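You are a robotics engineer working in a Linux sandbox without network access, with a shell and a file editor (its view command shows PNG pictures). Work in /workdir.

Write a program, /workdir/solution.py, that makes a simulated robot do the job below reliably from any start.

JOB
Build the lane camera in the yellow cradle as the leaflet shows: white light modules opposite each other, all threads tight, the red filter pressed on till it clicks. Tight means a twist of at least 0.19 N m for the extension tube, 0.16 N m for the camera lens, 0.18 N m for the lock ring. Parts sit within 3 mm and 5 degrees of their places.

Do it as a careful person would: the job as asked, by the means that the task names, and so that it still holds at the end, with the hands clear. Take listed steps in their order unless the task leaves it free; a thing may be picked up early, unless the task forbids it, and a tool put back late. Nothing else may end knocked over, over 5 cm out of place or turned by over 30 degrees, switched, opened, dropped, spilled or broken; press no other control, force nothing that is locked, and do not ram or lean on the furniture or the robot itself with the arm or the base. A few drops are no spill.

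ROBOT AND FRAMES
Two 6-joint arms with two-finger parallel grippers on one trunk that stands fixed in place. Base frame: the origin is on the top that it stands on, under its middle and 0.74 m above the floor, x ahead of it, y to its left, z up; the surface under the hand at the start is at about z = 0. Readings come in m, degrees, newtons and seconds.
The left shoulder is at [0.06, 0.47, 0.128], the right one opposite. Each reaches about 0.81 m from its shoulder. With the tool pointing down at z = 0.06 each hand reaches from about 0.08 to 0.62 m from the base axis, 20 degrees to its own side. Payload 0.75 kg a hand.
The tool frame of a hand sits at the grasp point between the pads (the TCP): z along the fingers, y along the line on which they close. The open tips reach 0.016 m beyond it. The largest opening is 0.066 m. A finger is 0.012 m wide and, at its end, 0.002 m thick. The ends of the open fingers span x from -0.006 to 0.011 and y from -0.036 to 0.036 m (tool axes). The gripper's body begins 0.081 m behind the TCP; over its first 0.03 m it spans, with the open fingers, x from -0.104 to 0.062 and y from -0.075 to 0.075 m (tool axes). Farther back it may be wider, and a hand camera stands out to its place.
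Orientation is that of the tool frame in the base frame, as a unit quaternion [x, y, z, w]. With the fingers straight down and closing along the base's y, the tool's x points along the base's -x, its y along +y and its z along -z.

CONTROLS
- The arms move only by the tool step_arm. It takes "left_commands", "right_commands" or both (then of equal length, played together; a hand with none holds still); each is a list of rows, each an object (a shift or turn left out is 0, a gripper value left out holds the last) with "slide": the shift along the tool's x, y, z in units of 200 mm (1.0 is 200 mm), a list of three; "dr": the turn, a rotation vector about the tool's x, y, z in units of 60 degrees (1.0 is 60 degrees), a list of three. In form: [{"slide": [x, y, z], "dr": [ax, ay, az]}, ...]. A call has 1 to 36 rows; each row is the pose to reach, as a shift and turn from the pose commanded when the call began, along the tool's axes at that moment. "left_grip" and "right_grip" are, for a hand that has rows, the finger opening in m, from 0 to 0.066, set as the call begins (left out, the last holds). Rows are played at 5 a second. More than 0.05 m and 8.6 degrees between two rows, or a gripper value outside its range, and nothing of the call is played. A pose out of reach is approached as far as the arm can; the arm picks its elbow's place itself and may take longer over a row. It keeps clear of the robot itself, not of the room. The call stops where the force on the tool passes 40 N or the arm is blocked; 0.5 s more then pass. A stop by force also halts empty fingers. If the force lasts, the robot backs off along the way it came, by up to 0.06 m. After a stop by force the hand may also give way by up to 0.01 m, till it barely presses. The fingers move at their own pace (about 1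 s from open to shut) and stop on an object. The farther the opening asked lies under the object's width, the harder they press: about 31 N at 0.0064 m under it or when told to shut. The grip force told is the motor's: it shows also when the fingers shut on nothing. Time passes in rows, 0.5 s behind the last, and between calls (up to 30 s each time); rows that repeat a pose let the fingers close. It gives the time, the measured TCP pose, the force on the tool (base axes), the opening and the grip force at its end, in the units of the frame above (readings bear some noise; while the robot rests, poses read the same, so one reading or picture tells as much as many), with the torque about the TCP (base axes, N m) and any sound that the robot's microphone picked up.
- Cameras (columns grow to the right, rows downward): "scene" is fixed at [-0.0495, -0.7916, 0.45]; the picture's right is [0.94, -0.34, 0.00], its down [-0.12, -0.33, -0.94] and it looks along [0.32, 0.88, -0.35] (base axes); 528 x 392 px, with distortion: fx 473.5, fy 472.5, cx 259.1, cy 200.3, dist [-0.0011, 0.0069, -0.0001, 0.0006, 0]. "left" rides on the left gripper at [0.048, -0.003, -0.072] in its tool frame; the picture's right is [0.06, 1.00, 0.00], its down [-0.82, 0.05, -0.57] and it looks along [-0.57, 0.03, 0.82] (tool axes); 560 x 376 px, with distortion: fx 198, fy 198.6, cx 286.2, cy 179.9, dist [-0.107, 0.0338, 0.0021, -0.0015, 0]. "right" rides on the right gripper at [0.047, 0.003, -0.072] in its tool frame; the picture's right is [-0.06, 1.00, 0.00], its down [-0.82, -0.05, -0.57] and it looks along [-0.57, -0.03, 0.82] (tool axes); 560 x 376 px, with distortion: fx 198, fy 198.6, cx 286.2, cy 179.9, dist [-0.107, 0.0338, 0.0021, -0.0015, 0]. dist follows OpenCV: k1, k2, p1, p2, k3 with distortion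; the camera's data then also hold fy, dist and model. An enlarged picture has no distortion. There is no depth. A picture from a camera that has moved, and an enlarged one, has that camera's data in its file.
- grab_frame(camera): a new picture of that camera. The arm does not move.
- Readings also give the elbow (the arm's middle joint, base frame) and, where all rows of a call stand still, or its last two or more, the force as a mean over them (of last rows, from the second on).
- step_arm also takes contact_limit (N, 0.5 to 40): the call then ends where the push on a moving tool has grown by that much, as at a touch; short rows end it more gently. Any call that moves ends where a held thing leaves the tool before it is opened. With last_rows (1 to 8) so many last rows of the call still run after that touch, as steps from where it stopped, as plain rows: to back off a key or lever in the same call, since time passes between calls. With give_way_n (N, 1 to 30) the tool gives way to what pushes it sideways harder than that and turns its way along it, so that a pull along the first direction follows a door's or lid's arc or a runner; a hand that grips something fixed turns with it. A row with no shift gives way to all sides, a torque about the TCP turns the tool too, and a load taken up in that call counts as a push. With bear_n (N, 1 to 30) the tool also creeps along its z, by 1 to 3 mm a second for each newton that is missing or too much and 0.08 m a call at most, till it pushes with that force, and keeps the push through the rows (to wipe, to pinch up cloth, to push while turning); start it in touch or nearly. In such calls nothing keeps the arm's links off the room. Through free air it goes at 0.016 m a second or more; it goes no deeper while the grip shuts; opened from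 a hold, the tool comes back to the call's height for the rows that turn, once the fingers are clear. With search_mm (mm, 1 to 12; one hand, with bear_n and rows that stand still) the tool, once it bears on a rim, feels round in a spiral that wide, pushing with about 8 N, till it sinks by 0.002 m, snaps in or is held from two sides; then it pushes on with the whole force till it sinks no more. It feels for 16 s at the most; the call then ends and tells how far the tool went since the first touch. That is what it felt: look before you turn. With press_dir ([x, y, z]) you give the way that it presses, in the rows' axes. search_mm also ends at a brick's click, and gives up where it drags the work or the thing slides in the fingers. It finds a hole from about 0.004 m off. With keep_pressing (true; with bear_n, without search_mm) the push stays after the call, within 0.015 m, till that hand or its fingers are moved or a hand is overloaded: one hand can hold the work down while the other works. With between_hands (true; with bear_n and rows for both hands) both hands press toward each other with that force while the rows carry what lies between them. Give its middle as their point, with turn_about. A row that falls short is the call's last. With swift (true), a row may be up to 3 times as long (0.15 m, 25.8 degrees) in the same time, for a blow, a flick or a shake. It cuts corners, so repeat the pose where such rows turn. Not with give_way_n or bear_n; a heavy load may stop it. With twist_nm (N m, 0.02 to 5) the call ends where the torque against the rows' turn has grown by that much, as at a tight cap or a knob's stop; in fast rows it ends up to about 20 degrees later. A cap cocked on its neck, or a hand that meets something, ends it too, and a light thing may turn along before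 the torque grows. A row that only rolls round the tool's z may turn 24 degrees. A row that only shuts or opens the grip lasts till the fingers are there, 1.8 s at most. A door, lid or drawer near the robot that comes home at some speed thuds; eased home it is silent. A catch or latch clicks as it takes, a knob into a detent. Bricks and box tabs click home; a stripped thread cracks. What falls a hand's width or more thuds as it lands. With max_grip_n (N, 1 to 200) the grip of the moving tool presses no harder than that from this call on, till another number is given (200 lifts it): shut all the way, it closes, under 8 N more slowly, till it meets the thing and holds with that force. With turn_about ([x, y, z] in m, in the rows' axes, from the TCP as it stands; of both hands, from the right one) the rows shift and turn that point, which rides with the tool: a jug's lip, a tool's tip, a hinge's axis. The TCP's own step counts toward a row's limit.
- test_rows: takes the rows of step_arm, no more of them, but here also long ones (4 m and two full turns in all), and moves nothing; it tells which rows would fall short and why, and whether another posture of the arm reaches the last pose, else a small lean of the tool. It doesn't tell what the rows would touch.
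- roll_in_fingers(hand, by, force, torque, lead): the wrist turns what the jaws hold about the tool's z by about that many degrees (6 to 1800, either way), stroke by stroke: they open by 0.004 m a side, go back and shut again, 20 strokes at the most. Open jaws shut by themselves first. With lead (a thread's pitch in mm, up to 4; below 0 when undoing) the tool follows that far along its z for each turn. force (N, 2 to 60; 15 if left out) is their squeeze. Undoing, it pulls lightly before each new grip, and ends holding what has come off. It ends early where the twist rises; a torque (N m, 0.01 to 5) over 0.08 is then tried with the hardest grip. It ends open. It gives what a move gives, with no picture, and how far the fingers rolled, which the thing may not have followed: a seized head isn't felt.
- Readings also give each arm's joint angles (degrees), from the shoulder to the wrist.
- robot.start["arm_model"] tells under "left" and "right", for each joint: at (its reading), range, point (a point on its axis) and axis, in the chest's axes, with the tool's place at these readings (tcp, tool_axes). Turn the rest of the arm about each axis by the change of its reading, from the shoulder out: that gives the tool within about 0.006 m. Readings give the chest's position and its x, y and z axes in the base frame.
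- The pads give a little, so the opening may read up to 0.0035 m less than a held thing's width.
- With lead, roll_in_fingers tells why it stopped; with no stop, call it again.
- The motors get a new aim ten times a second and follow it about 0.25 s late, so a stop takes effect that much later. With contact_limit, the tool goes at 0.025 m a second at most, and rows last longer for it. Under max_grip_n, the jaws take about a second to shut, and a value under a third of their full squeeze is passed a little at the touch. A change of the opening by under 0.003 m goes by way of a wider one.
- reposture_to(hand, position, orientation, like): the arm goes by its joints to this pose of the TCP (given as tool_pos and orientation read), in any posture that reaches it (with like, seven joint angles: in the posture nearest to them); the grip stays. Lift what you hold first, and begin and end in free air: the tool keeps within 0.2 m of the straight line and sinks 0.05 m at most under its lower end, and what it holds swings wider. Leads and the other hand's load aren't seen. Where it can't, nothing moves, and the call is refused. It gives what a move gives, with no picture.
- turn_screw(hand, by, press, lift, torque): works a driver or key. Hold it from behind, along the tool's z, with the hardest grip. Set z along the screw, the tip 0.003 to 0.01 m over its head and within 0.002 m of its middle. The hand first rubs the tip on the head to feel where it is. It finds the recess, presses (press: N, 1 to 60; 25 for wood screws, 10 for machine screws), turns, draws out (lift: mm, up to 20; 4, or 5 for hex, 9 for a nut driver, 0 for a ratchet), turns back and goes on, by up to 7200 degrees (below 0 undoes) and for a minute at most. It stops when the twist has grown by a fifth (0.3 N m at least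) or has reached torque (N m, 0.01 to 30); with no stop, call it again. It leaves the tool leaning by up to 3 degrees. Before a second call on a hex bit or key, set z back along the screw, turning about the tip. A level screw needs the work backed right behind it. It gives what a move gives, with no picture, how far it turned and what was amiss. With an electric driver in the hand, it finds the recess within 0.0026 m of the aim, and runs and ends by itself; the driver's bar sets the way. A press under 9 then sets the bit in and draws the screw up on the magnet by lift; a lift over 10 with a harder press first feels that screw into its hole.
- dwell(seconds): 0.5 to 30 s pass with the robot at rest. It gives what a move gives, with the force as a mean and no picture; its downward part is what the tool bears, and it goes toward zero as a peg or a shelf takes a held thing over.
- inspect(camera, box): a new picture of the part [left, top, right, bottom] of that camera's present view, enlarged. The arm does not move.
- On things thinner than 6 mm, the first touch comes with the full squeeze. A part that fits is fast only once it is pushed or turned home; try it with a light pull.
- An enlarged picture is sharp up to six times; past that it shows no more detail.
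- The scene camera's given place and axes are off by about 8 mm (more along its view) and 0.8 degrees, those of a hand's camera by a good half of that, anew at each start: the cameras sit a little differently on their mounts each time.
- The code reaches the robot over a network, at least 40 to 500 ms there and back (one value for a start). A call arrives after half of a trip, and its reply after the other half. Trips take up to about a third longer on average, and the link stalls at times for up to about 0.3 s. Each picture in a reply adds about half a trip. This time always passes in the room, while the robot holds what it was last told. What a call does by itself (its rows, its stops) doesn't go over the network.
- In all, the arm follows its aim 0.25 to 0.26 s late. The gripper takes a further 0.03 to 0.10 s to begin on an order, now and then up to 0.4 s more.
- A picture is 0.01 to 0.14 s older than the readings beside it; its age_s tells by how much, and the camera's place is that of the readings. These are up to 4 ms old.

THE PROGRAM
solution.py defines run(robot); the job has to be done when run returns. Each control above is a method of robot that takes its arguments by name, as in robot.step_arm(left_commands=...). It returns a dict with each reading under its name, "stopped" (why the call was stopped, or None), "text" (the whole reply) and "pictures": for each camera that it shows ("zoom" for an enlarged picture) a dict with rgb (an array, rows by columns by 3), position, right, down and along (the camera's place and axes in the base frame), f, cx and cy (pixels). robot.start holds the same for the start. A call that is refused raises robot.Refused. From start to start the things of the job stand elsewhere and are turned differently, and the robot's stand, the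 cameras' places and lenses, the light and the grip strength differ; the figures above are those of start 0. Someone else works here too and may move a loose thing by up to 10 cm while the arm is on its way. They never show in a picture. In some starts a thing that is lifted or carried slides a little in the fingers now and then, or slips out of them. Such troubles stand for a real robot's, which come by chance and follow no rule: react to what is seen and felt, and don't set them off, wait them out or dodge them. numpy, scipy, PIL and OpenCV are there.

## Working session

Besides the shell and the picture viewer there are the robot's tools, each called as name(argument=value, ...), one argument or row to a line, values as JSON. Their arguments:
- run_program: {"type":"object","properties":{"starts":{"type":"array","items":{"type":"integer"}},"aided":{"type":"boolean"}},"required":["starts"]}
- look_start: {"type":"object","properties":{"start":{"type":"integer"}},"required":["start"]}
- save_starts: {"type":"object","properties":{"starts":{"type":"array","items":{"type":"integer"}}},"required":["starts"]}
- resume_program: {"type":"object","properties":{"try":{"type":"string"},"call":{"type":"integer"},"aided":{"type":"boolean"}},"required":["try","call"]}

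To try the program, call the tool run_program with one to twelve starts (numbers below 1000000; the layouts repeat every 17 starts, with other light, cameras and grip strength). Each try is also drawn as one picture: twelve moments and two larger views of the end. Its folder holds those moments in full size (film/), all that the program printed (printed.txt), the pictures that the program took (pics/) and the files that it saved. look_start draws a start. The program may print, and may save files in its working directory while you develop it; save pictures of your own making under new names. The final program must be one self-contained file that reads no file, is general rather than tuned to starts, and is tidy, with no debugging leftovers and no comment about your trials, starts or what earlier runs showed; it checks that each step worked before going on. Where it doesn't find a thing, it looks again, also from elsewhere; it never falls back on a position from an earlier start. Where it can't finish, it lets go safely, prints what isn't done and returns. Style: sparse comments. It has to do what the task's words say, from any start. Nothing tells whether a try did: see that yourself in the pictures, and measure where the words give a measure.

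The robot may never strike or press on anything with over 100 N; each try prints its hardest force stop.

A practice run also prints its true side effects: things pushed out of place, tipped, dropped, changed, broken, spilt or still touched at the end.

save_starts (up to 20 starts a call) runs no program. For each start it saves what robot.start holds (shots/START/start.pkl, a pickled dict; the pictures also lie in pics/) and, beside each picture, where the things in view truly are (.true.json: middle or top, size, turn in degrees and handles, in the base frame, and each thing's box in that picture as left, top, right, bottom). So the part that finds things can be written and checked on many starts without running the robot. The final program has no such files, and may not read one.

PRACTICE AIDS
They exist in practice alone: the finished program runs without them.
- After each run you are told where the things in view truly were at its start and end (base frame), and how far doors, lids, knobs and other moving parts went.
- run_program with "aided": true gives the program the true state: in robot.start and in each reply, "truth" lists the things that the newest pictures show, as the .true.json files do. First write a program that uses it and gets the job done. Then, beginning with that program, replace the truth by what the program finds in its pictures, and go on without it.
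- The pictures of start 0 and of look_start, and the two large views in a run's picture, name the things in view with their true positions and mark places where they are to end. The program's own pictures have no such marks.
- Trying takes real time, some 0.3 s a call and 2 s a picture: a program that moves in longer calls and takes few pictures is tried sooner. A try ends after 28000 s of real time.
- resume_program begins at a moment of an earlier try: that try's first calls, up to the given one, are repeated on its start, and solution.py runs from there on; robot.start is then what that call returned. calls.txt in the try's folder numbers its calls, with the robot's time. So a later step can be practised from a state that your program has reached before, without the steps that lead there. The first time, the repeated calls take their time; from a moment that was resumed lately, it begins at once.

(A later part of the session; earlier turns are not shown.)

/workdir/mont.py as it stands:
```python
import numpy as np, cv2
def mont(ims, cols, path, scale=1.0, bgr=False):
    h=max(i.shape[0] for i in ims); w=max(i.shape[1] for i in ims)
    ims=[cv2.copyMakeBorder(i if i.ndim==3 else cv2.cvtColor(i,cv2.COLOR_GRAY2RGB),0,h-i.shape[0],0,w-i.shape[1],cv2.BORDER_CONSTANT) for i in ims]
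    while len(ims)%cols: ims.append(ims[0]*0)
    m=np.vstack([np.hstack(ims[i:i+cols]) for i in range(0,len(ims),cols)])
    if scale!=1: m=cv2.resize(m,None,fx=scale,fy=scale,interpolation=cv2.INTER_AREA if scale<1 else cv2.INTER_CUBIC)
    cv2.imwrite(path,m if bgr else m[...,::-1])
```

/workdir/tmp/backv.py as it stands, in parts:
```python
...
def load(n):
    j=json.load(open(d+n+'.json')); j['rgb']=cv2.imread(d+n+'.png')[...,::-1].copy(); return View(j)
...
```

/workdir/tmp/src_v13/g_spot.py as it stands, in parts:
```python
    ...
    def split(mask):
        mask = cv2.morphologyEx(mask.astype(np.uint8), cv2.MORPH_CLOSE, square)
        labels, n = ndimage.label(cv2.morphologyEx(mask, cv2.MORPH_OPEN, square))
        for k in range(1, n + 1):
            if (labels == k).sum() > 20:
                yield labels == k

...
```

View /workdir/runs/031_start290/film.png

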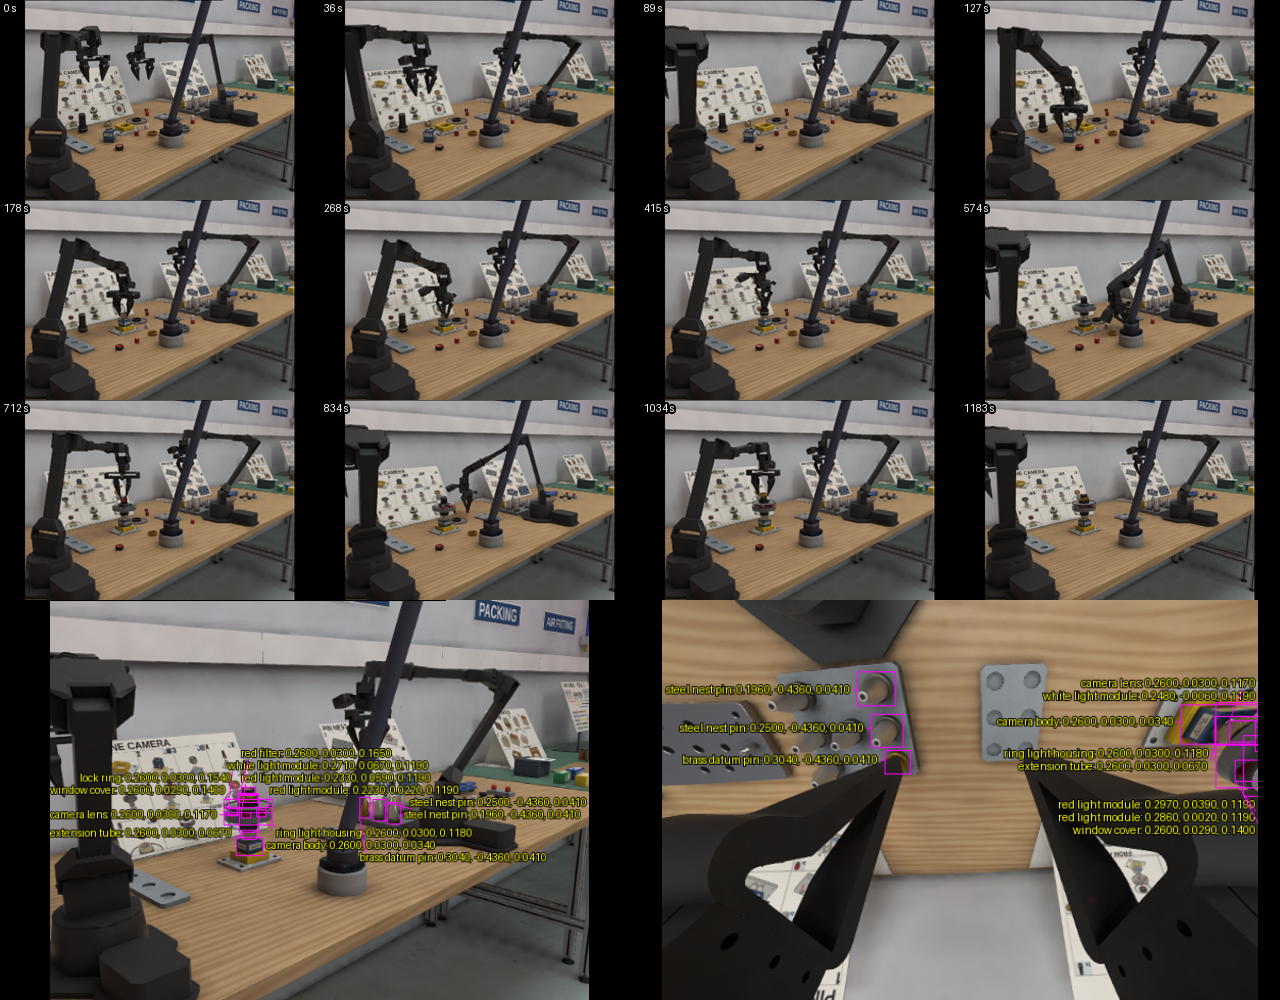

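```bash
cd /workdir && sed -n 1695,1925p solution.py; cat mp.py; ls runs/031_start290/pics | wc -l; awk '$2>395 && $2<530' runs/031_start290/calls.txt | tr '\n' ';'
```

```text
        """Where the part belongs, by what is known of the part under it."""
        part = PARTS[kind]
        x, y = (0, 0) if pocket is None else POCKETS[pocket]
        return self.of(part.base)[0].T @ frame(np.array([x, y, part.seat]) * MM)

    def misfit(self, item, pocket):
        """How far the part is beside and above its seat in mm, and its tilt in degrees."""
        T = inv(self.seat(item.kind, pocket)) @ item.T
        return np.hypot(*T[:2, 3]) / MM, T[2, 3] / MM, np.degrees(np.arccos(min(T[2, 2], 1)))

    def stands(self, item, pocket):
        """Whether a loose part is in its seat, but for being screwed or pressed home."""
        fast, (beside, above, tilt) = PARTS[item.kind].fast, self.misfit(item, pocket)
        if fast:
            return beside < 6 if item.clicked or item.turned > THREAD / 2 else beside < 3 and above < fast + 4 and tilt < 8
        return beside < 2.5 and abs(above) < 3 and tilt < 4.5

    def open_pockets(self, kind):
        if kind not in COLOURS:
            return [None]
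        whites = [k for k, colour in self.pockets.items() if colour == 'white']
        if kind == 'white' and whites:
            return [(whites[0] + 3) % 6]
        return [k for k in range(6) if k not in self.pockets]

    def fittings(self, kind, room):
        """For each arm that can, the best way to fit the part: {arm: (cost, (yaw, pocket))}."""
        poses, rise = {}, max(PARTS[kind].entry * MM + 0.012, headroom(kind, np.eye(4)))
        for pocket in self.open_pockets(kind):
            T, yaws = self.seat(kind, pocket), YAWS
            if kind == 'body':
                yaws = bearing(T[:3, 0]) + np.arange(4) * np.pi / 2
            elif pocket is not None:
                yaws = bearing(T[:3, 0]) + pocket * np.pi / 3 + np.array([0, np.pi])
            poses.update({(yaw, pocket): hold_pose(kind, T, yaw) for yaw in yaws})
        ways = {arm: stance(arm, poses, kind, room, rise) for arm in self.arms}
        return {arm: way for arm, way in ways.items() if way}

    def make_room(self):
        """Move what the growing stack would bar the hands from."""
        if self.of('cradle')[0].lost:
            self.unfound.clear()
            raise Retry('the cradle is not to be seen')
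        places, stack = {'cradle': self.of('cradle')[0].T}, []
        top = down(apply(places['cradle'], 0.19 * UP), 0)
        takers = [arm for arm in self.arms if arm.stretch(top) < 0.6] or self.arms
        for kind, part in PARTS.items():
            gone = [item for k in places for item in self.of(k) if k in PARTS]
            for item in self.of(kind) if stack else ():
                if not item.lost and upright(item.T) and np.hypot(*(item.p - top[:3, 3])[:2]) < 0.2:
                    now, later = ((self.holds(kind, item.T, room, (0, 15, -15, 30, -30)) + [Hold(9, None, None)])[0].cost
                                  for room in (self.room([item]), self.room([item] + gone, stack)))
                    if later > max(now + 0.5, 1.2):
                        with suppress(Impossible):
                            self.relocate(item, takers, self.room([item], stack))
            places[kind] = places[part.base] @ frame(part.seat * MM * UP)
            stack.append((SHAPES[kind], places[kind]))

    def fetch(self, kind):
        """Take up a part of this kind with a hand that can fit it. Gives the hand, its yaw and the pocket."""
        for _ in range(6):
            loose = [i for i in self.of(kind) if not i.fitted and not i.lost]
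            loose = [i for i in loose if i.p[2] > 0.05] or loose
            if not loose:
                self.unfound.clear()
                raise Retry(f'no {PARTS[kind].name} is to be seen')
            if kind in COLOURS and loose[0].p[2] > 0.05 and loose[0].T[2, 2] < np.cos(np.radians(15)):
                self.pluck(loose[0])
                raise Retry(f'the {PARTS[kind].name} had tumbled on the housing')
            ways = self.fittings(kind, self.room(loose))
            if not ways:
                raise Impossible(f'no hand reaches the place of the {PARTS[kind].name}')
            best = cheapest((h.cost + ways[h.arm][0] + 0.3 * (h.arm in self.parked), item, h) for item in loose
                            if upright(item.T) for h in self.holds(kind, item.T, self.room([item]), [0], list(ways)))
            if best:
                self.pick(*best[1:])
                return best[2].arm, *ways[best[2].arm][1]
            self.relocate(max(loose, key=lambda i: i.T[2, 2]), list(ways))
        raise Retry(f'the {PARTS[kind].name} is still out of reach')

    def insert(self, arm, yaw, pocket):
        """Bring the held part over its seat and slide it in as far as it goes by itself."""
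        item = arm.held
        part = PARTS[item.kind]
        base, entry, deeper = self.of(part.base)[0], part.entry * MM, 0.0

        def goal(rise, aside=(0, 0)):
            T, heading = self.seat(item.kind, pocket), yaw
            if item.kind == 'body':
                heading += wrap(bearing(T[:3, 0]) - bearing((carry_pose(item.local, UP, yaw) @ item.local)[:3, 0]), np.pi / 2)
            ray = item.p - arm.camera()[:3, 3]
            return carry_pose(item.local, apply(T, np.r_[aside, rise]) + deeper * MM * ray / ray[2], heading, T[:3, 2])
        self.travel(arm, goal(entry + (0.025 if self.spare(arm, goal(entry + 0.025)) > 0 else 0.012)))
        for under in self.world.known():
            if under.fitted:
                spin = 8 if under.kind == 'housing' and pocket is not None else 1.5
                self.world.loosen(under, spread(np.r_[1, 1, 0] * PARTS[under.kind].play, (0.03, 0.03, spin)))
        self.world.loosen(item, SLIDING)
        self.look(arm)
        self.check_hold(arm, [base])
        arm.settle(goal(entry + 0.008), tries=1)
        for aside in np.array([(0, 0), (0, 0), (1, 0), (-0.5, 0.87), (-0.5, -0.87)]) * 0.8 * MM:
            self.check_hold(arm, [base])
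            arm.settle(goal(entry + 0.003, aside), 0.5 * MM, 2)
            self.check_hold(arm, [base])
            arm.settle(goal(entry + 0.003, aside), 0.45 * MM, 5, again=False)
            if self.slide(arm, pocket, np.clip(deeper, 0, 1.5)):
                return
            if pocket is not None:
                # A touch on the rim tells how much lower, along the line of sight, the module is than it looks.
                over = self.misfit(item, pocket)[1] - part.entry
                deeper = 0.8 * over if abs(over) < 5.5 else 0.0
                self.world.loosen(base, spread(0, (0, 0, 4)))
            self.draw_out(arm, pocket)
        raise Retry(f'the {part.name} does not go in')

    def slide(self, arm, pocket, slack):
        """Lower the held part till it bears. Tells whether it went in, if it is slack mm lower than it looks."""
        item = arm.held
        part = PARTS[item.kind]
        left, stalls = self.misfit(item, pocket)[1], 0
        for _ in range(5):
            arm.lower((left - part.fast) * MM)
            before, left = left, self.misfit(item, pocket)[1]
            stalls += before - left < 5
            if left < part.fast + 2.5 or stalls == 2:
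                break
        self.sight(arm, item, SLIDING, [self.of(part.base)[0]])
        beside, left, _ = self.misfit(item, pocket)
        return item.clicked or beside < 4 and -5 < left < max(part.fast + 4, part.entry - 4) + slack

    def draw_out(self, arm, pocket):
        """Lift the held part straight off its seat, if it is on it."""
        beside, above, _ = self.misfit(arm.held, pocket)
        rise = PARTS[arm.held.kind].entry + 8 - above
        if beside < 15 and rise > 0:
            arm.shift(rise * MM * UP, step=0.004)

    def twist(self, arm, item, span, angle, force, torque, step=12):
        """One stroke of the wrist on a threaded part. Tells whether the twist has reached torque."""
        kind, sense = item.kind, arm.sense()
        first, last = span[::int(np.sign(angle))]
        if (last - arm.q[5]) * sense * np.sign(angle) < np.radians(40):
            arm.roll((first - arm.q[5]) * sense, np.radians(22))
        T = self.seat(kind) @ frame(PARTS[kind].fast * np.clip(1 - item.turned / THREAD, 0, 1) * MM * UP)
        if np.linalg.norm(arm.settle(hold_pose(kind, T, bearing(-arm.pose()[:3, 0])), 1.2 * MM, 2, False)[:3]) > 5 * MM:
            raise Retry(f'the hand does not get round the {PARTS[kind].name}')
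        self.close_on(arm, kind, force)
        before = arm.q[5]
        try:
            return arm.roll(min(angle, (last - before) * sense, key=abs), np.radians(step), twist_nm=torque)
        finally:
            item.turned += (arm.q[5] - before) * sense
            arm.grip(opening(kind) + 0.01, 2, max_grip_n=200)

    def run_down(self, arm, item, span):
        """Turn the part lightly till it meets its seat; if it binds too early, back it off and begin anew."""
        binds = restarts = 0
        for _ in range(60):
            binds = binds + 1 if self.twist(arm, item, span, 2 * np.pi, 15, 0.08 + 0.03 * binds) else 0
            if binds and item.turned > 0.6 * THREAD:
                return True
            if item.turned > 2.5 * THREAD or binds == restarts == 2:
                break
            if binds == 2:
                for _ in range(6):
                    if item.turned > -1:
                        self.twist(arm, item, span, -2 - item.turned, 200, 0.4)
                item.turned, binds, restarts = 0.0, 0, restarts + 1
        return False

    def screw(self, arm, item, yaw):
        """Run the thread down, and tighten it till it holds the twist without yielding further."""
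        span = self.stroke(arm, hold_pose(item.kind, self.seat(item.kind), yaw))
        if not self.run_down(arm, item, span):
            if item.turned > 2.5 * THREAD:
                self.take(arm, item)
            raise Retry(f'the thread of the {PARTS[item.kind].name} does not take')
        margin, holds = 1.5, 0
        for _ in range(12):
            before = item.turned
            stopped = self.twist(arm, item, span, np.radians(36), 200, margin * TIGHT[item.kind], 2)
            holds = holds + 1 if stopped else 0
            if holds > 3 or holds > 1 and item.turned - before < np.radians(7):
                return
            if not stopped:
                margin = max(margin - 0.1, 1.15)
                if not self.run_down(arm, item, span):
                    break
        raise Retry(f'the {PARTS[item.kind].name} does not get tight')

    def stroke(self, arm, T):
        """The readings of the last joint between which the hand can turn at T, in the order that tightens."""
        q = arm.solve(T)[0]
        room = self.room([i for i in self.world.known() if np.hypot(*(i.p - T[:3, 3])[:2]) < 0.045])
        ends = []
        for way in (-arm.sense(), arm.sense()):
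            end = q[5]
            while way * end < np.radians(145) and room.gap(arm, np.r_[q[:5], end + way * 0.15], hand_cloud(0.066)) > 0:
                end += way * 0.15
            ends.append(end)
        if abs(ends[1] - ends[0]) < np.radians(60):
            raise Retry('the hand has no room to turn')
        return ends

    def press(self, arm, item):
        """Press the held filter on till it clicks, and let go."""
        try:
            for force in (6, 10, 15, 20):
                if not item.clicked:
                    arm.play([arm.q] * 10, bear_n=force)
        finally:
            self.release(arm)
        if not item.clicked:
            raise Retry('the filter does not click')

    def check_seat(self, arm, item, pocket, above=0.0):
        """See where the part has come to rest: so far above its seat, or else where the hand left it."""
        base, seat = self.of(PARTS[item.kind].base)[0], self.seat(item.kind, pocket)
        self.world.loosen(base, spread(0, (0, 0, 3 * (pocket is not None))))
        seat = seat @ frame(above * MM * UP, rotz(bearing((inv(seat) @ item.T)[:3, 0])))
        poses = [seat, item.T]
        if not any(self.find_at(arm, item, poses, k * spread(0.6, (1, 1, 2)), base) for k in (1, 3)):
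            raise Retry(f'the {PARTS[item.kind].name} is not on its seat')
        if not self.stands(item, pocket):
            raise Retry(f'the {PARTS[item.kind].name} sits askew')

    def place(self, kind):
        """Get a part of this kind into its seat with a hand round it. Gives part, hand, the hand's yaw and pocket."""
        for item in self.of(kind):
            for pocket in self.open_pockets(kind):
import cv2,sys,glob
from mont import mont
d=sys.argv[1]; ims=[]
fs=sorted(glob.glob(f'runs/{d}/pics/*.png'))
a,b=int(sys.argv[2]),int(sys.argv[3])
for f in fs:
    n=f.split('/')[-1][:-4]
    if a<=int(n.split('_')[0])<=b and 'scene' not in n:
        im=cv2.imread(f); im=cv2.resize((255*(im/255.)**.7).astype('uint8'),(560,376)); cv2.putText(im,n,(5,25),0,1,(0,255,255),2); ims.append(im)
c=2 if len(ims)<5 else 3 if len(ims)<10 else 4 if len(ims)<17 else 6
mont(ims,c,'tmp/a.png',min(1,2.6/c),bgr=True)
458
237 395.9 s step_arm;238 397.3 s step_arm;239 398.8 s step_arm;240 400.4 s step_arm;241 403.8 s step_arm;242 405.2 s step_arm;243 406.8 s step_arm;244 408.2 s step_arm;245 409.9 s step_arm;246 411.2 s step_arm;247 412.7 s step_arm;248 414.5 s step_arm;249 414.7 s inspect;250 419.7 s step_arm;251 420.8 s step_arm;252 424.7 s step_arm;253 424.8 s inspect;254 426.6 s step_arm;255 426.7 s inspect;256 428.3 s step_arm;257 428.5 s inspect;258 430.1 s step_arm;259 431.5 s step_arm;260 433.0 s step_arm;261 434.5 s step_arm;262 436.1 s step_arm;263 437.4 s step_arm;264 437.5 s inspect;265 439.9 s step_arm;266 441.3 s step_arm;267 442.6 s step_arm;268 444.5 s step_arm;269 444.6 s grab_frame;270 445.1 s inspect;271 447.1 s step_arm;272 449.2 s step_arm;273 449.4 s inspect;274 451.1 s step_arm;275 451.3 s inspect;276 452.9 s step_arm;277 453.0 s inspect;278 454.6 s step_arm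;279 456.1 s step_arm;280 457.9 s step_arm;281 459.2 s step_arm;282 459.4 s inspect;283 465.1 s step_arm;284 465.3 s grab_frame;285 465.8 s inspect;286 467.6 s step_arm;287 469.1 s step_arm;288 470.5 s step_arm;289 471.9 s step_arm;290 472.0 s inspect;291 477.8 s step_arm;292 478.9 s step_arm;293 483.2 s step_arm;294 483.3 s inspect;295 485.3 s step_arm;296 485.4 s inspect;297 487.1 s step_arm;298 487.2 s inspect;299 488.8 s step_arm;300 490.3 s step_arm;301 491.9 s step_arm;302 493.4 s step_arm;303 494.9 s step_arm;304 496.7 s step_arm;305 497.6 s step_arm;306 498.9 s step_arm;307 502.8 s step_arm;308 503.0 s inspect;309 504.8 s step_arm;310 506.4 s step_arm;311 506.5 s inspect;312 508.2 s step_arm;313 508.3 s inspect;314 509.9 s step_arm;315 511.5 s step_arm;316 513.2 s step_arm;317 514.8 s step_arm;318 516.3 s step_arm;319 517.5 s step_arm;320 517.7 s inspect;321 522.3 s step_arm;322 522.5 s grab_frame;323 523.1 s inspect;324 525.2 s step_arm;325 525.4 s inspect;326 527.1 s step_arm;327 528.6 s step_arm;328 528.7 s inspect;
```

```bash
cd /workdir && sed -n 1925,2109p solution.py; ls runs/031_start290/pics | head -20
```

```text
            for pocket in self.open_pockets(kind):
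                if not item.fitted and not item.lost and self.stands(item, pocket):
                    hold = (self.holds(kind, item.T, self.room([item]), [0]) + [None])[0]
                    if hold is None:
                        raise Impossible(f'no hand reaches the {PARTS[kind].name} in its seat')
                    self.reach_for(item, hold)
                    if kind == 'filter':
                        self.take(hold.arm, item)
                    return item, hold.arm, hold.angles[0], pocket
        arm, yaw, pocket = self.fetch(kind)
        item = arm.held
        self.insert(arm, yaw, pocket)
        if kind != 'filter':
            self.release(arm)
        return item, arm, yaw, pocket

    def fit_part(self, kind):
        part = PARTS[kind]
        item, arm, yaw, pocket = self.place(kind)
        if kind in TIGHT:
            self.check_seat(arm, item, pocket, part.fast * (item.turned < THREAD / 2))
            self.screw(arm, item, yaw)
        elif kind == 'filter':
            self.press(arm, item)
        arm.shift(min(headroom(kind, item.T), 0.04) * UP)
        self.check_seat(arm, item, pocket)
        base = self.of(part.base)[0]
        local = inv(base.T) @ self.seat(kind, pocket)
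        local[:3, :3] = rotz(bearing((inv(base.T) @ item.T)[:3, 0]))
        self.world.assign(item, local, spread((part.play, part.play, 0.15), (0.1, 0.1, 1.5)), holder=base)
        self.pockets[pocket] = kind

    def seek_on_stack(self, item):
        """Look whether a part that got lost over its seat has come to rest in it or on its rim."""
        part, base, seat = PARTS[item.kind], self.of(PARTS[item.kind].base)[0], self.seat(item.kind)
        if np.hypot(*(item.p - seat[:3, 3])[:2]) > 0.04 or not (base.fitted or base.kind == 'cradle'):
            return
        spin, last = rotz(bearing((inv(seat) @ item.T)[:3, 0])), item.T
        poses = [seat @ frame(z * MM * UP, spin) for z in sorted({0, part.fast, part.entry})]
        for hold in self.holds(item.kind, seat, self.room(), [0]):
            if item.lost and self.visit(hold.arm, frame((part.entry * MM + 0.04) * UP) @ hold_pose(item.kind, seat, *hold.angles)):
                any(self.find_at(hold.arm, item, poses, k * spread(0.7, (1.5, 1.5, 5)), base, 0.55) for k in (1, 3))
        if item.lost:
            item.local = last

    def study_housing(self, lost):
        """See how the housing stands, and look all round it for those of the lost modules that fell near it."""
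        housing = self.of('housing')[0]
        lost = [item for item in lost if item.kind in COLOURS and np.hypot(*(item.p - housing.p)[:2]) < 0.09]
        for pocket in (0, 2, 4, 5, 3, 1):
            seat = self.seat('red', pocket)
            for _, arm, angles in sorted(self.holds('red', seat, self.room(), [0]), key=lambda h: h.arm in self.parked):
                if self.visit(arm, frame(0.05 * UP) @ hold_pose('red', seat, *angles)):
                    view = self.look(arm, [housing], 0.005)[0]
                    self.find_spin(arm, view, housing)
                    if all([not item.lost or self.find_module(view, item) for item in lost]):
                        return
                    break

    def find_spin(self, arm, view, housing):
        """The housing spins at a touch; its pockets and the modules in them tell how far it has."""
        local, parts = housing.local, [i for i in self.world.known() if housing in (i, i.holder)]

        def match(spin):
            housing.local = local @ frame(R=rotz(spin))
            return sum(support(view, i.shape, i.T, self.world.near(i.p, i)) for i in parts) - 8 * abs(spin)
        match(max(np.radians(np.arange(-100, 101)), key=match))
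        self.world.loosen(housing, spread(0, (0, 0, 1)))
        self.learn(arm, view, [housing])

    def find_module(self, view, item):
        """Look for a module in, across or beside the pockets of the housing. Tells whether it is there."""
        shape, S, found = item.shape, np.diag(spread(4, 12) ** 2), []
        others = self.world.near(self.seat(item.kind)[:3, 3])
        for seat in (self.seat(item.kind, pocket) for pocket in range(6)):
            poses = [seat @ frame(0.0155 * UP, rotz(a) @ expm([0, tilt, 0])) @ frame(-shape.middle)
                     for tilt in np.radians([30, 50, 65, 90]) for a in YAWS]
            rough = sorted((search(view, shape, [T], 0.018, others) for T in poses), key=lambda result: -result[0])
            found += [locate(view, shape, T, S, others)[0] for _, T in rough[:12]] + [locate(view, shape, seat, S / 25, others)[0]]
        for known in self.world.known():
            found = [T for T in found if known.kind not in COLOURS or np.linalg.norm((T - known.T)[:3] @ [*shape.middle, 1]) > 0.016]
        scores = [support(view, shape, T, others) for T in found]
        if max(scores, default=0) > 11:
            self.world.assign(item, found[np.argmax(scores)], spread(2, 3))
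        return not item.lost

    def pluck(self, item):
        """Take a module that has tumbled on the housing as it lies, to be put down on the bench."""
        housing = self.of('housing')[0]

        def goal(yaw, height=0.0):
            middle = apply(item.T, item.shape.middle)
            return hold_pose(item.kind, frame(np.r_[middle[:2], housing.p[2] + 0.004 + height]), yaw)
        yaws = bearing(goal(0)[:3, 3] - housing.p) + np.radians([0, 15, -15, 180, 165, 195])
        ways = [(stance(arm, {yaw: goal(yaw) for yaw in yaws}, item.kind, self.room([item]), 0.035), arm) for arm in self.arms]
        best = cheapest((*way, arm) for way, arm in ways if way)
        if not best:
            raise Impossible(f'no hand gets to the {PARTS[item.kind].name} on the housing')
        _, yaw, arm = best
        self.take_turn(arm)
        self.travel(arm, goal(yaw, 0.035))
        arm.grip(0.04, 2, max_grip_n=200)
        self.sight(arm, item, spread(1, 2), [housing])
        arm.settle(goal(yaw, 0.02), tries=1)
        arm.settle(goal(yaw), MM, 2)
        arm.grip(0.0, 3, max_grip_n=15)
        if arm.width < 0.012:
            item.lost = True
            return arm.grip(0.04, 2, max_grip_n=200)
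        self.world.assign(item, inv(arm.pose()) @ item.T, spread(2, 8), holder=arm)
        arm.held = item
        arm.shift(0.03 * UP, step=0.004)

    def empty(self, arm):
        if arm.held and arm.held.clicked:
            self.release(arm)
        elif arm.held:
            for pocket in self.open_pockets(arm.held.kind):
                self.draw_out(arm, pocket)
            self.put_aside(arm)

    def recover(self, troubled):
        """Empty the hands and find what has gone missing."""
        for arm in self.arms:
            self.empty(arm)
        lost = [item for item in self.missing() if item not in self.unfound]
        if troubled and self.of('housing')[0].fitted and 'cover' not in self.done:
            self.study_housing(lost)
        for item in lost:
            if item.lost and item.kind in PARTS and item.kind not in COLOURS and item.p.any():
                self.seek_on_stack(item)
            if item.lost:
                self.seek(item)
            if not item.lost and item.kind in SMALL and item.p[2] < 0.05:
                self.study(item)
        self.unfound = set(self.missing())

    def persist(self, action, *args):
        """Do a step; begin it again after a mishap, and look afresh at the loose parts before calling it impossible."""
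        dead_ends = 0
        for attempt in range(10):
            if max(arm.reply['clock'] for arm in self.arms) > TIME_LIMIT:
                raise Impossible('it has taken too long')
            try:
                self.recover(attempt > 0)
                return action(*args)
            except (Retry, self.robot.Refused) as trouble:
                print('Trying again:', trouble)
            except Impossible as trouble:
                dead_ends += 1
                if dead_ends > 2:
                    raise
                print('Looking again:', trouble)
                self.bad_holds.clear()
                for item in self.world.known():
                    item.lost = item.kind in args and item.holder is None and item.p[2] < 0.04
        raise Impossible('repeated tries have failed')

    def build(self):
        self.explore()
        self.persist(self.make_room)
        for kind in ORDER:
            self.persist(self.fit_part, kind)
            self.done.append(kind)

    def finish(self):
        for arm in self.arms:
            for _ in range(3):
                try:
                    self.empty(arm)
                    self.park(arm)
                    break
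                except (Retry, Impossible, self.robot.Refused) as trouble:
                    print('While clearing the hands:', trouble)


def run(robot):
    job = Job(robot)
    try:
        job.build()
    except (Impossible, Retry, robot.Refused) as trouble:
        print(f'Giving up: {trouble}. Not fitted:', ', '.join(PARTS[kind].name for kind in ORDER[len(job.done):]))
    else:
        print('The camera is built.')
    job.finish()
000_left.json
000_left.png
000_right.json
000_right.png
000_scene.json
000_scene.png
005_zoom.json
005_zoom.png
007_zoom.json
007_zoom.png
009_zoom.json
009_zoom.png
012_left.json
012_left.png
013_zoom.json
013_zoom.png
014_zoom.json
014_zoom.png
015_zoom.json
015_zoom.png
```

```bash
cd /workdir && python3 - <<'E'
import glob,json,os
fs=sorted(glob.glob('runs/031_start290/pics/*.json'))
for f in fs:
    n=int(os.path.basename(f).split('_')[0])
    if 235<=n<=345:
        j=json.load(open(f)); print(os.path.basename(f), [round(x,3) for x in j.get('position',[])], end=' | ')
E
echo; ls runs/031_start290/film; python3 mp.py 031_start290 245 325
```

```text
240_left.json [0.23, 0.069, 0.174] | 243_left.json [0.229, 0.07, 0.175] | 289_zoom.json [0.239, -0.013, 0.212] | 293_zoom.json [0.087, -0.19, 0.151] | 295_zoom.json [0.085, -0.187, 0.125] | 297_zoom.json [0.086, -0.19, 0.109] | 305_zoom.json [0.084, -0.192, 0.117] | 310_right.json [0.087, -0.195, 0.291] | 311_zoom.json [0.087, -0.195, 0.291] | 314_zoom.json [0.084, -0.187, 0.153] | 316_zoom.json [0.088, -0.185, 0.126] | 318_zoom.json [0.086, -0.186, 0.109] | 323_zoom.json [0.086, -0.188, 0.117] | 326_right.json [0.395, -0.004, 0.123] | 327_zoom.json [0.395, -0.004, 0.123] | 332_zoom.json [0.398, -0.007, 0.126] | 336_zoom.json [0.351, 0.051, 0.157] | 338_zoom.json [0.347, 0.055, 0.126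] | 340_zoom.json [0.345, 0.052, 0.112] | 
00_0s.png
01_36s.png
02_89s.png
03_127s.png
04_178s.png
05_268s.png
06_415s.png
07_574s.png
08_712s.png
09_834s.png
10_1034s.png
11_1183s.png
```

View /workdir/tmp/a.png

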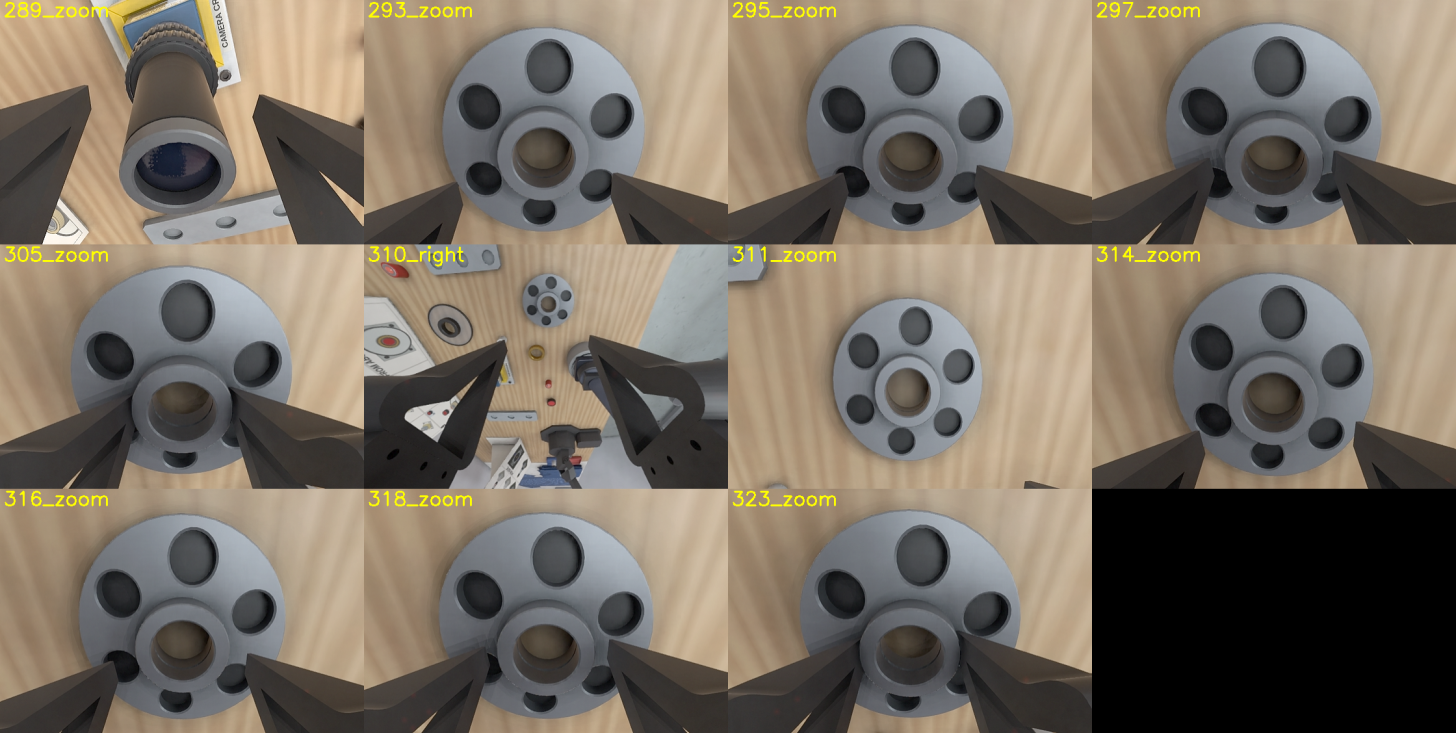

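```bash
cd /workdir && python3 - <<'E'
import glob,json,os
fs=sorted(glob.glob('runs/031_start290/pics/*.json'))
for f in fs:
    n=int(os.path.basename(f).split('_')[0])
    if 325<=n<=440:
        j=json.load(open(f)); print(os.path.basename(f)[:-5], [round(x,3) for x in j.get('position',[])], end=' | ')
E
echo; awk '$2>455 && $2<640' runs/031_start290/calls.txt | tr '\n' ';' | sed 's/ s / /g; s/step_arm/S/g'; python3 mp.py 031_start290 326 385
```

```text
326_right [0.395, -0.004, 0.123] | 327_zoom [0.395, -0.004, 0.123] | 332_zoom [0.398, -0.007, 0.126] | 336_zoom [0.351, 0.051, 0.157] | 338_zoom [0.347, 0.055, 0.126] | 340_zoom [0.345, 0.052, 0.112] | 351_zoom [0.402, 0.049, 0.162] | 354_zoom [0.401, 0.049, 0.131] | 356_zoom [0.402, 0.048, 0.115] | 364_zoom [0.4, 0.049, 0.11] | 366_left [0.232, 0.063, 0.293] | 367_zoom [0.232, 0.063, 0.293] | 369_zoom [0.232, 0.068, 0.273] | 372_zoom [0.23, 0.067, 0.268] | 377_zoom [0.231, 0.068, 0.208] | 381_zoom [0.231, 0.067, 0.23] | 385_zoom [0.157, -0.338, 0.162] | 387_zoom [0.153, -0.339, 0.129] | 389_zoom [0.155, -0.339, 0.115] | 393_zoom [0.154, -0.339, 0.127] | 395_right [0.127, -0.126, 0.125] | 396_zoom [0.127, -0.126, 0.125] | 402_zoom [0.129, -0.127, 0.131] | 405_zoom [0.118, -0.169, 0.155] | 407_zoom [0.118, -0.171, 0.122] | 409_zoom [0.117, -0.171, 0.107] | 416_zoom [0.117, -0.171, 0.117] | 418_right [0.231, -0.041, 0.239] | 419_zoom [0.231, -0.041, 0.239] | 421_zoom [0.229, -0.041, 0.223] | 424_zoom [0.229, -0.04, 0.215] | 432_zoom [0.23, -0.04, 0.206] | 435_zoom [0.231, -0.042, 0.234] | 438_zoom [0.165, -0.126, 0.121] | 440_zoom [0.164, -0.126, 0.09] | 
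279 456.1 S;280 457.9 S;281 459.2 S;282 459.4 inspect;283 465.1 S;284 465.3 grab_frame;285 465.8 inspect;286 467.6 S;287 469.1 S;288 470.5 S;289 471.9 S;290 472.0 inspect;291 477.8 S;292 478.9 S;293 483.2 S;294 483.3 inspect;295 485.3 S;296 485.4 inspect;297 487.1 S;298 487.2 inspect;299 488.8 S;300 490.3 S;301 491.9 S;302 493.4 S;303 494.9 S;304 496.7 S;305 497.6 S;306 498.9 S;307 502.8 S;308 503.0 inspect;309 504.8 S;310 506.4 S;311 506.5 inspect;312 508.2 S;313 508.3 inspect;314 509.9 S;315 511.5 S;316 513.2 S;317 514.8 S;318 516.3 S;319 517.5 S;320 517.7 inspect;321 522.3 S;322 522.5 grab_frame;323 523.1 inspect;324 525.2 S;325 525.4 inspect;326 527.1 S;327 528.6 S;328 528.7 inspect;329 530.5 S;330 531.9 S;331 533.5 S;332 541.0 S;333 541.1 inspect;334 542.9 S;335 544.2 S;336 544.3 inspect;337 550.0 S;338 551.2 S;339 554.9 S;340 555.0 inspect;341 556.8 S;342 557.0 inspect;343 558.6 S;344 558.8 inspect;345 560.4 S;346 561.9 S;347 563.1 S;348 563.3 inspect;349 567.7 S;350 567.9 grab_frame;351 568.3 inspect;352 570.1 S;353 572.5 S;354 573.9 S;355 575.2 S;356 575.3 inspect;357 576.4 S;358 579.5 S;359 579.6 inspect;360 581.4 S;361 581.6 inspect;362 583.2 S;363 583.3 inspect;364 584.9 S;365 586.4 S;366 587.8 S;367 589.4 S;368 590.9 S;369 592.1 S;370 592.3 inspect;371 595.7 S;372 595.8 grab_frame;373 596.4 inspect;374 598.4 S;375 598.6 inspect;376 600.6 S;377 602.0 S;378 602.2 inspect;379 604.3 S;380 605.8 S;381 607.2 S;382 608.7 S;383 610.1 S;384 612.7 S;385 612.8 inspect;386 614.8 S;387 616.1 S;388 616.2 inspect;389 617.9 S;390 621.2 S;391 621.3 inspect;392 623.1 S;393 623.3 inspect;394 624.9 S;395 625.0 inspect;396 626.6 S;397 628.1 S;398 629.5 S;399 630.8 S;400 631.0 inspect;401 636.4 S;402 636.5 grab_frame;403 636.9 inspect;404 639.0 S;
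```

View /workdir/tmp/a.png

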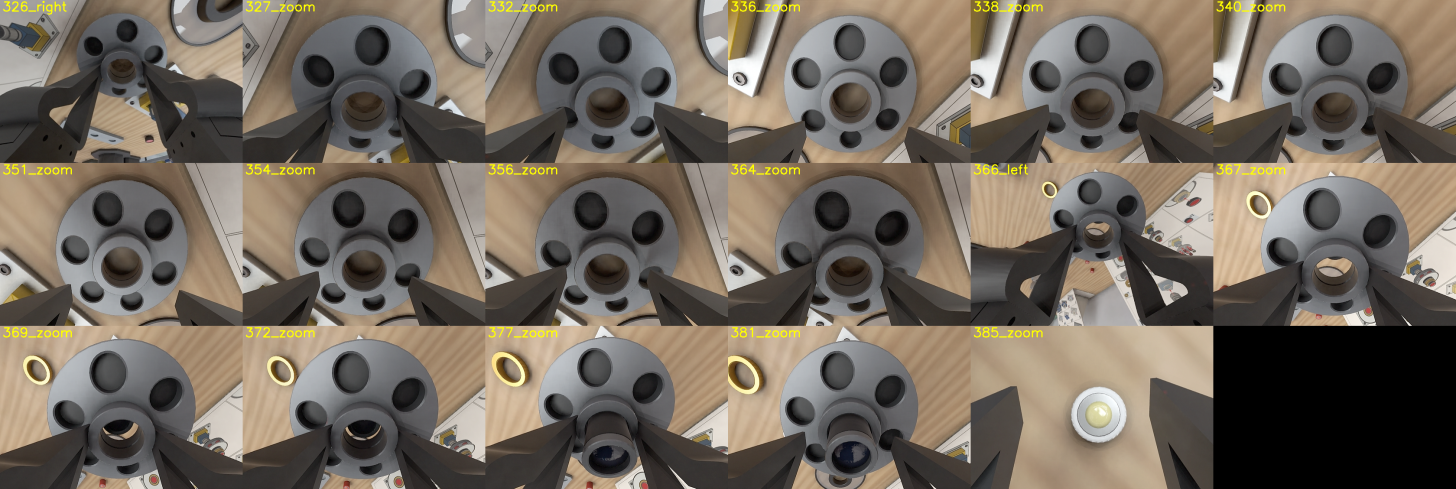

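```bash
cd /workdir && sed -n 1495,1625p solution.py; sed -n 700,860p solution.py
```

```text
        return sorted(found, key=lambda h: h.cost)

    def spots(self, item, room, takers):
        """Free places on the bench for the part, the roomiest within the takers' reach first."""
        X = np.array([(x, y, 0) for x in np.arange(0.1, 0.5, 0.015) for y in np.arange(-0.36, 0.46, 0.015)])
        size = np.linalg.norm(item.shape.points[:, :2], axis=1).max() if upright(item.T) else item.shape.radius + 0.005
        free = room.aside(X + 0.008 * UP) - size
        tall = room.aside(X + 0.115 * UP)
        reach = np.min([np.linalg.norm((X - arm.shoulder)[:, :2], axis=1) for arm in takers], axis=0)
        cost = 4 * np.exp(-free / 0.015) + 4 * np.exp((0.06 - tall) / 0.025) + np.exp((reach - 0.56) / 0.015) \
            + np.exp((0.3 - reach) / 0.02) + np.linalg.norm(X - item.p, axis=1)
        order = np.argsort(cost)
        return X[order[(free[order] > 0.015) & (reach[order] < 0.585)]]

    def sight(self, arm, item, sigma, also=()):
        """Measure a part that may have shifted by sigma, or by more on a second look. Tells whether it was seen."""
        need = 0.62 if item.kind in COLOURS + ('filter',) and upright(item.T) and item is not arm.held else SEEN
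        for wider in (1, 2.5):
            self.world.loosen(item, wider * sigma)
            view, met = self.look(arm, [item, *also], 0.008 * (wider - 1))
            if item is arm.held and item.kind in COLOURS:
                self.check_swing(arm, view)
            if met[item] >= need:
                return True
        return False

    def check_swing(self, arm, view):
        """See whether the held module has swung far round between the pads, and if so, note how it hangs now."""
        item, tool = arm.held, arm.pose()
        pads, others = tool @ frame([0.003, 0, 0.012]), self.world.near(item.p, item)
        S = both(tool[:3, :3]) @ np.diag(np.square(2 * SLIDING)) @ both(tool[:3, :3]).T
        starts = [pads @ frame(R=expm([0, a, 0])) @ inv(pads) @ item.T for a in np.radians([-60, -40, -20, 20, 40, 60])]
        best = max((locate(view, item.shape, T, S, others)[0] for T in starts), key=lambda T: support(view, item.shape, T, others))
        now, before = (support(view, item.shape, T, others) for T in (best, item.T))
        if now > max(before, 0) + 8 and best[:3, 2] @ item.T[:3, 2] < np.cos(np.radians(15)):
            self.world.assign(item, inv(tool) @ best, 2 * SLIDING, holder=arm)
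            raise Retry(f'the {PARTS[item.kind].name} has swung round in the fingers')

    def reach_for(self, item, hold):
        """Bring the open fingers round the part."""
        arm, kind, name = hold.arm, item.kind, PARTS[item.kind].name
        rise = headroom(kind, item.T)

        def goal(height=0.0):
            return frame(height * UP) @ hold_pose(kind, item.T, *hold.angles)

        def check(sigma):
            if not self.sight(arm, item, sigma):
                item.lost = True
                raise Retry(f'the {name} is not where it was')
        self.take_turn(arm)
        self.rise_clear(arm)
        arm.grip(opening(kind), max_grip_n=200)
        self.travel(arm, goal(rise + 0.03 * (self.spare(arm, goal(rise + 0.03)) > 0)))
        check(spread((4, 4, 2), 4) if lying(item.T) else spread((4, 4, 0.3), (0.3, 0.3, 5)))
        if not stance(arm, {0: goal()}, kind, self.room([item]), rise, 0.8 * MM):
            raise Retry(f'the {name} needs another hold')
        for height in (rise, 0.008):
            arm.settle(goal(height), tries=1)
            check(spread((0.7, 0.7, 0.1), 0.2))
        if np.linalg.norm(arm.settle(goal(), 0.8 * MM)[:3]) > 4 * MM:
            raise Retry(f'the hand does not get to the {name}')

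    def take(self, arm, item):
        """Shut the fingers on the part between them."""
        self.close_on(arm, item.kind, 200)
        local = inv(arm.pose()) @ item.T
        local[1, 3] -= apply(local, PARTS[item.kind].waist * MM * UP)[1]
        self.world.assign(item, local, spread((1, 0.3, 0.5), 0.7), holder=arm)
        arm.held = item

    def pick(self, item, hold):
        arm, on_bench = hold.arm, item.p[2] < 0.05
        try:
            self.reach_for(item, hold)
            self.take(arm, item)
        except Retry:
            if not item.lost:
                self.bad_holds.append((arm, hold_pose(item.kind, item.T, *hold.angles)))
            raise
        item.turned, item.clicked, grasp = 0.0, False, arm.pose()
        arm.shift((0.02 + (0 if on_bench else PARTS[item.kind].entry * MM)) * UP)
        if not self.sight(arm, item, SLIDING):
            if on_bench:
                self.bad_holds.append((arm, grasp))
                self.let_down(arm, 0.02, False)
            raise Retry(f'the {PARTS[item.kind].name} did not come up as it was held')

    def close_on(self, arm, kind, force):
        arm.grip(0.0, 3, max_grip_n=force)
        if not -5 < arm.width / MM - 2 * PARTS[kind].half < 2.5:
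            arm.grip(opening(kind), 2, max_grip_n=200)
            raise Retry(f'the fingers did not close on the {PARTS[kind].name}')

    def check_hold(self, arm, also=()):
        """See how the part sits in the fingers now."""
        if not self.sight(arm, arm.held, SLIDING, also):
            raise Retry(f'the {PARTS[arm.held.kind].name} has shifted in the fingers')

    def release(self, arm):
        item, arm.held = arm.held, None
        self.world.assign(item, item.T, spread(0.5, (0.7, 0.7, 2)), item.rows())
        arm.grip(opening(item.kind), 3, max_grip_n=200)

    def set_down(self, arm, foot, yaw, axis=UP, sure=True):
        item = arm.held
        height = 0.02 if sure else 0.05
        self.travel(arm, carry_pose(item.local, foot + height * UP, yaw, axis))
        self.look(arm)
        if self.sight(arm, item, SLIDING):
            height = 0.006
            arm.settle(carry_pose(item.local, foot + height * UP, yaw, axis), 2 * MM, 2)
        self.let_down(arm, height, sure)

    def let_down(self, arm, height, sure):
        """Lower the held part onto the bench and let go. It has to be sought unless its hold was sure."""
        item = arm.held
        arm.lower(height)
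        self.release(arm)
        arm.shift(headroom(item.kind, item.T) * UP)
        self.world.assign(item, item.T, spread((1, 1, 0.5), 1), item.rows())
        item.lost = not (self.sight(arm, item, spread((1.5, 1.5, 0.5), 2)) and sure)

    def put_aside(self, arm):
        """Set what the hand holds down on the nearest free place; square if that can be, or else as it hangs."""
        item, room = arm.held, self.room()
        sure = self.sight(arm, item, SLIDING)
        axis = unit(item.T[:3, 2] * ([1, 1, 0] if lying(item.T) else UP))
        spots = thinned(self.spots(item, room, [arm]), 0.03, 40)
        for spot in spots if abs(item.local[1, 2]) < 0.3 else ():
            foot = resting(item.kind, spot, axis)[:3, 3]
        R = self.pose()[:3, :3]
        A = lever(R @ self.mount()[:3, 3]) @ self.rows()
        A[:, self.span.start + 12:self.span.start + 18] = both(R)
        return A

    def solve(self, T, q=None):
        """Joint readings at which the tool truly stands at T, and the miss that remains."""
        goal = inv(self.stand()) @ nudge(T, -self.errors[18:])
        q, miss = self.chain.inverse(goal, (self.q if q is None else q) + self.errors[:6])
        return q - self.errors[:6], miss

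    def note(self, reply):
        read = frame(reply[self.side + '_tool_pos'], Rot.from_quat(reply[self.side + '_orientation']).as_matrix())
        self.q = self.chain.inverse(read, np.radians(reply[self.side + '_joint angles'])[Chain.USED])[0]
        self.width = reply[self.side + '_width']
        if self.held and self.held.kind == 'filter' and any(sound in reply['text'] for sound in ('snap', 'click')):
            self.held.clicked = True
        self.reply, self.skew = reply, None
        return reply

    def picture(self, box=None):
        if box is None:
            view = View(self.robot.grab_frame(camera=self.side)['pictures'][self.side])
        else:
            view = View(self.robot.inspect(camera=self.side, box=[int(b) for b in box])['pictures']['zoom'])
        read = view.read @ inv(self.nominal_mount)
        if self.skew is None:
            self.skew = frame(self.reply[self.side + '_tool_pos'] - read[:3, 3])
        self.q = self.chain.inverse(self.skew @ read, self.q)[0]
        keep = np.exp(-np.linalg.norm((self.q - self.pictured) * [1, 1, 1, 0.6, 0.6, 0.4]))
        near, P = slice(self.span.start + 18, self.span.stop), self.world.P
        P[near] *= keep
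        P[:, near] *= keep
        P[near, near] += (1 - keep ** 2) * np.diag(self.WANDER ** 2)
        self.errors[18:] *= keep
        self.pictured = self.q
        view.T = self.camera()
        return view

    def guess(self, T):
        """The starting posture, swung and rolled towards the tool pose T."""
        def bearings(pose):
            wrist = apply(pose, np.array([0, 0, -0.2])) - self.shoulder
            return np.array([np.arctan2(wrist[1], wrist[0]), np.arctan2(-pose[0, 1], pose[1, 1])])
        swing, yaw = wrap(bearings(T) - bearings(self.chain.tool))
        q = self.chain.at.copy()
        q[0] += swing * np.sign(self.chain.axis[0, 2])
        q[5] = wrap(q[5] + (yaw - swing) * np.sign(self.chain.axis[5, 2]))
        return q

    def posture(self, T, bend=15):
        """The natural joint readings for the tool pose T, or None if it is out of reach or bends the wrist too little."""
        if self.stretch(T) > 0.62:
            return None
        q, miss = self.solve(T, self.guess(T))
        room = np.minimum(q - self.chain.range[:, 0], self.chain.range[:, 1] - q)
        return q if miss < 1e-4 and room.min() > np.radians(5) and q[4] > np.radians(bend) else None

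    def reaches(self, T):
        return self.stretch(T) < 0.602 and self.posture(T, 0) is not None

    def stretch(self, T):
        return np.linalg.norm(apply(T, np.array([0, 0, -0.2])) - self.shoulder - self.errors[6:9] - self.errors[18:21])

    def rows_for(self, path, lean):
        back = inv(self.chain.forward(self.q + self.lean * self.FRICTION)[0])
        steps = [back @ self.chain.forward(q + s * self.FRICTION)[0] for q, s in zip(path, lean)]
        return [{'slide': (d[:3, 3] / 0.2).tolist(), 'dr': (logm(d[:3, :3]) / np.radians(60)).tolist()} for d in steps]

    def play(self, path, grip=None, **options):
        """Pass through the joint positions in path, leading each joint by its friction."""
        lean, anchor, leans = self.lean, self.q, []
        for q in path:
            moved = np.abs(q - anchor) > self.FRICTION + np.radians(0.1)
            lean = np.where(moved, np.sign(q - anchor), lean)
            anchor = np.where(moved | ((q - anchor) * lean > 0), q, anchor)
            leans.append(lean)
        if grip is not None:
            options[self.side + '_grip'] = float(np.clip(grip, 0, 0.066))
        rows, self.lean = self.rows_for(path, leans), lean
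        return self.send(rows, **options)

    def call(self, rows, **options):
        return self.note(self.robot.step_arm(**{self.side + '_commands': rows}, **options))['stopped'] or ''

    def send(self, rows, **options):
        """Play rows. Tells whether the touch or twist that was asked for ended them; any other mishap raises."""
        stopped = self.call(rows, **options)
        if self.held and ('left the tool' in stopped or self.width < 0.008):
            item = self.held
            self.call([{'slide': [0, 0, 0]}] * 4, **{self.side + '_grip': 0.0})
            if self.width > 0.012:
                self.world.loosen(item, spread((3, 0.5, 6), (1, 8, 1)))
            else:
                self.held, item.local, item.holder, item.lost = None, item.T, None, True
            raise Retry(f'the {PARTS[item.kind].name} has slipped in the fingers')
        if stopped and 'asked' not in stopped:
            raise Retry(stopped)
        return bool(stopped)

    def roll(self, angle, step, **options):
        """Turn the tool about its own z, by about step for each row."""
        n = min(int(abs(angle) / step) + 1, 36)
        return self.send([{'dr': [0, 0, float(np.degrees(angle) / 60 * k / n)]} for k in range(1, n + 1)], **options)

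    def spaced(self, corners, step):
        """Joint positions from the present one through the corners, at most step apart at the tool."""
        path = [self.q]
        for q in corners:
            start = path[-1]
            turn = np.abs(q - start)
            size = max(np.linalg.norm(diff(self.pose(q), self.pose(start))[:3]) / step, turn[0] * 0.55 / step,
                       (turn[3] + abs(q[0] - start[0] - q[5] + start[5]) + abs((q - start)[[1, 2, 4]].sum())) / 0.125)
            path += list(np.linspace(start, q, int(size) + 2)[1:])
        return path[1:]

    def follow(self, path):
        for i in range(0, len(path), 36):
            self.play(path[i:i + 36])
            if np.linalg.norm(diff(self.pose(), self.pose(path[:i + 36][-1]))[:3]) > 0.04:
                raise Retry('the arm has stopped short')

    def shift(self, d, step=8 * MM, **options):
        """Move straight by d from where the tool stands."""
        here, path = self.pose(), [self.q]
        n = min(int(np.linalg.norm(d) / step) + 1, 36)
        for k in range(1, n + 1):
            path.append(self.solve(frame(np.multiply(d, k / n)) @ here, path[-1])[0])
        return self.play(path[1:], **options)

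    def lower(self, depth):
        """Go down till something bears, which is expected after depth."""
        for way in (depth + 0.014, 0.014):
            if self.shift(-way * UP, step=0.0015, contact_limit=5):
                return

    def grip(self, width, rows=1, **options):
        return self.play([self.q] * rows, grip=width, **options)

    def sense(self):
        """The sign with which the last joint turns the tool about its z."""
        return np.sign(self.chain.axis[5] @ self.chain.tool[:3, 2])

    def settle(self, goal, within=0.6 * MM, tries=4, again=True):
        """Come down on goal with every joint running the way it does in a descent, until it is met."""
        q = self.solve(goal)[0]
        up = self.solve(frame(0.006 * UP) @ goal, q)[0] - q
        up = np.where(up < 0, -1, 1) * np.maximum(np.abs(up), 3.2 * self.FRICTION)
        for k in range(tries + 2):
            e, settled = diff(goal, self.pose()), k or not again
            met = np.hypot(*e[:2]) < within and abs(e[2]) < 2 * MM and np.hypot(*e[3:5]) < 0.015
            if settled and met or k >= tries and np.linalg.norm(e[:3]) < 4 * MM:
                break
            aim = q + 0.35 * (self.q - q) * (settled and np.linalg.norm(e[:3]) < 2 * MM)
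            self.play(self.spaced([aim + up], 0.02) + [aim + up, aim + up / 2, aim])
        return diff(goal, self.pose())

    def look(self, points=None, margin=0.0):
        """A picture, enlarged round the points if any are given, with the fingers masked out."""
        box = None
        if points is not None:
```

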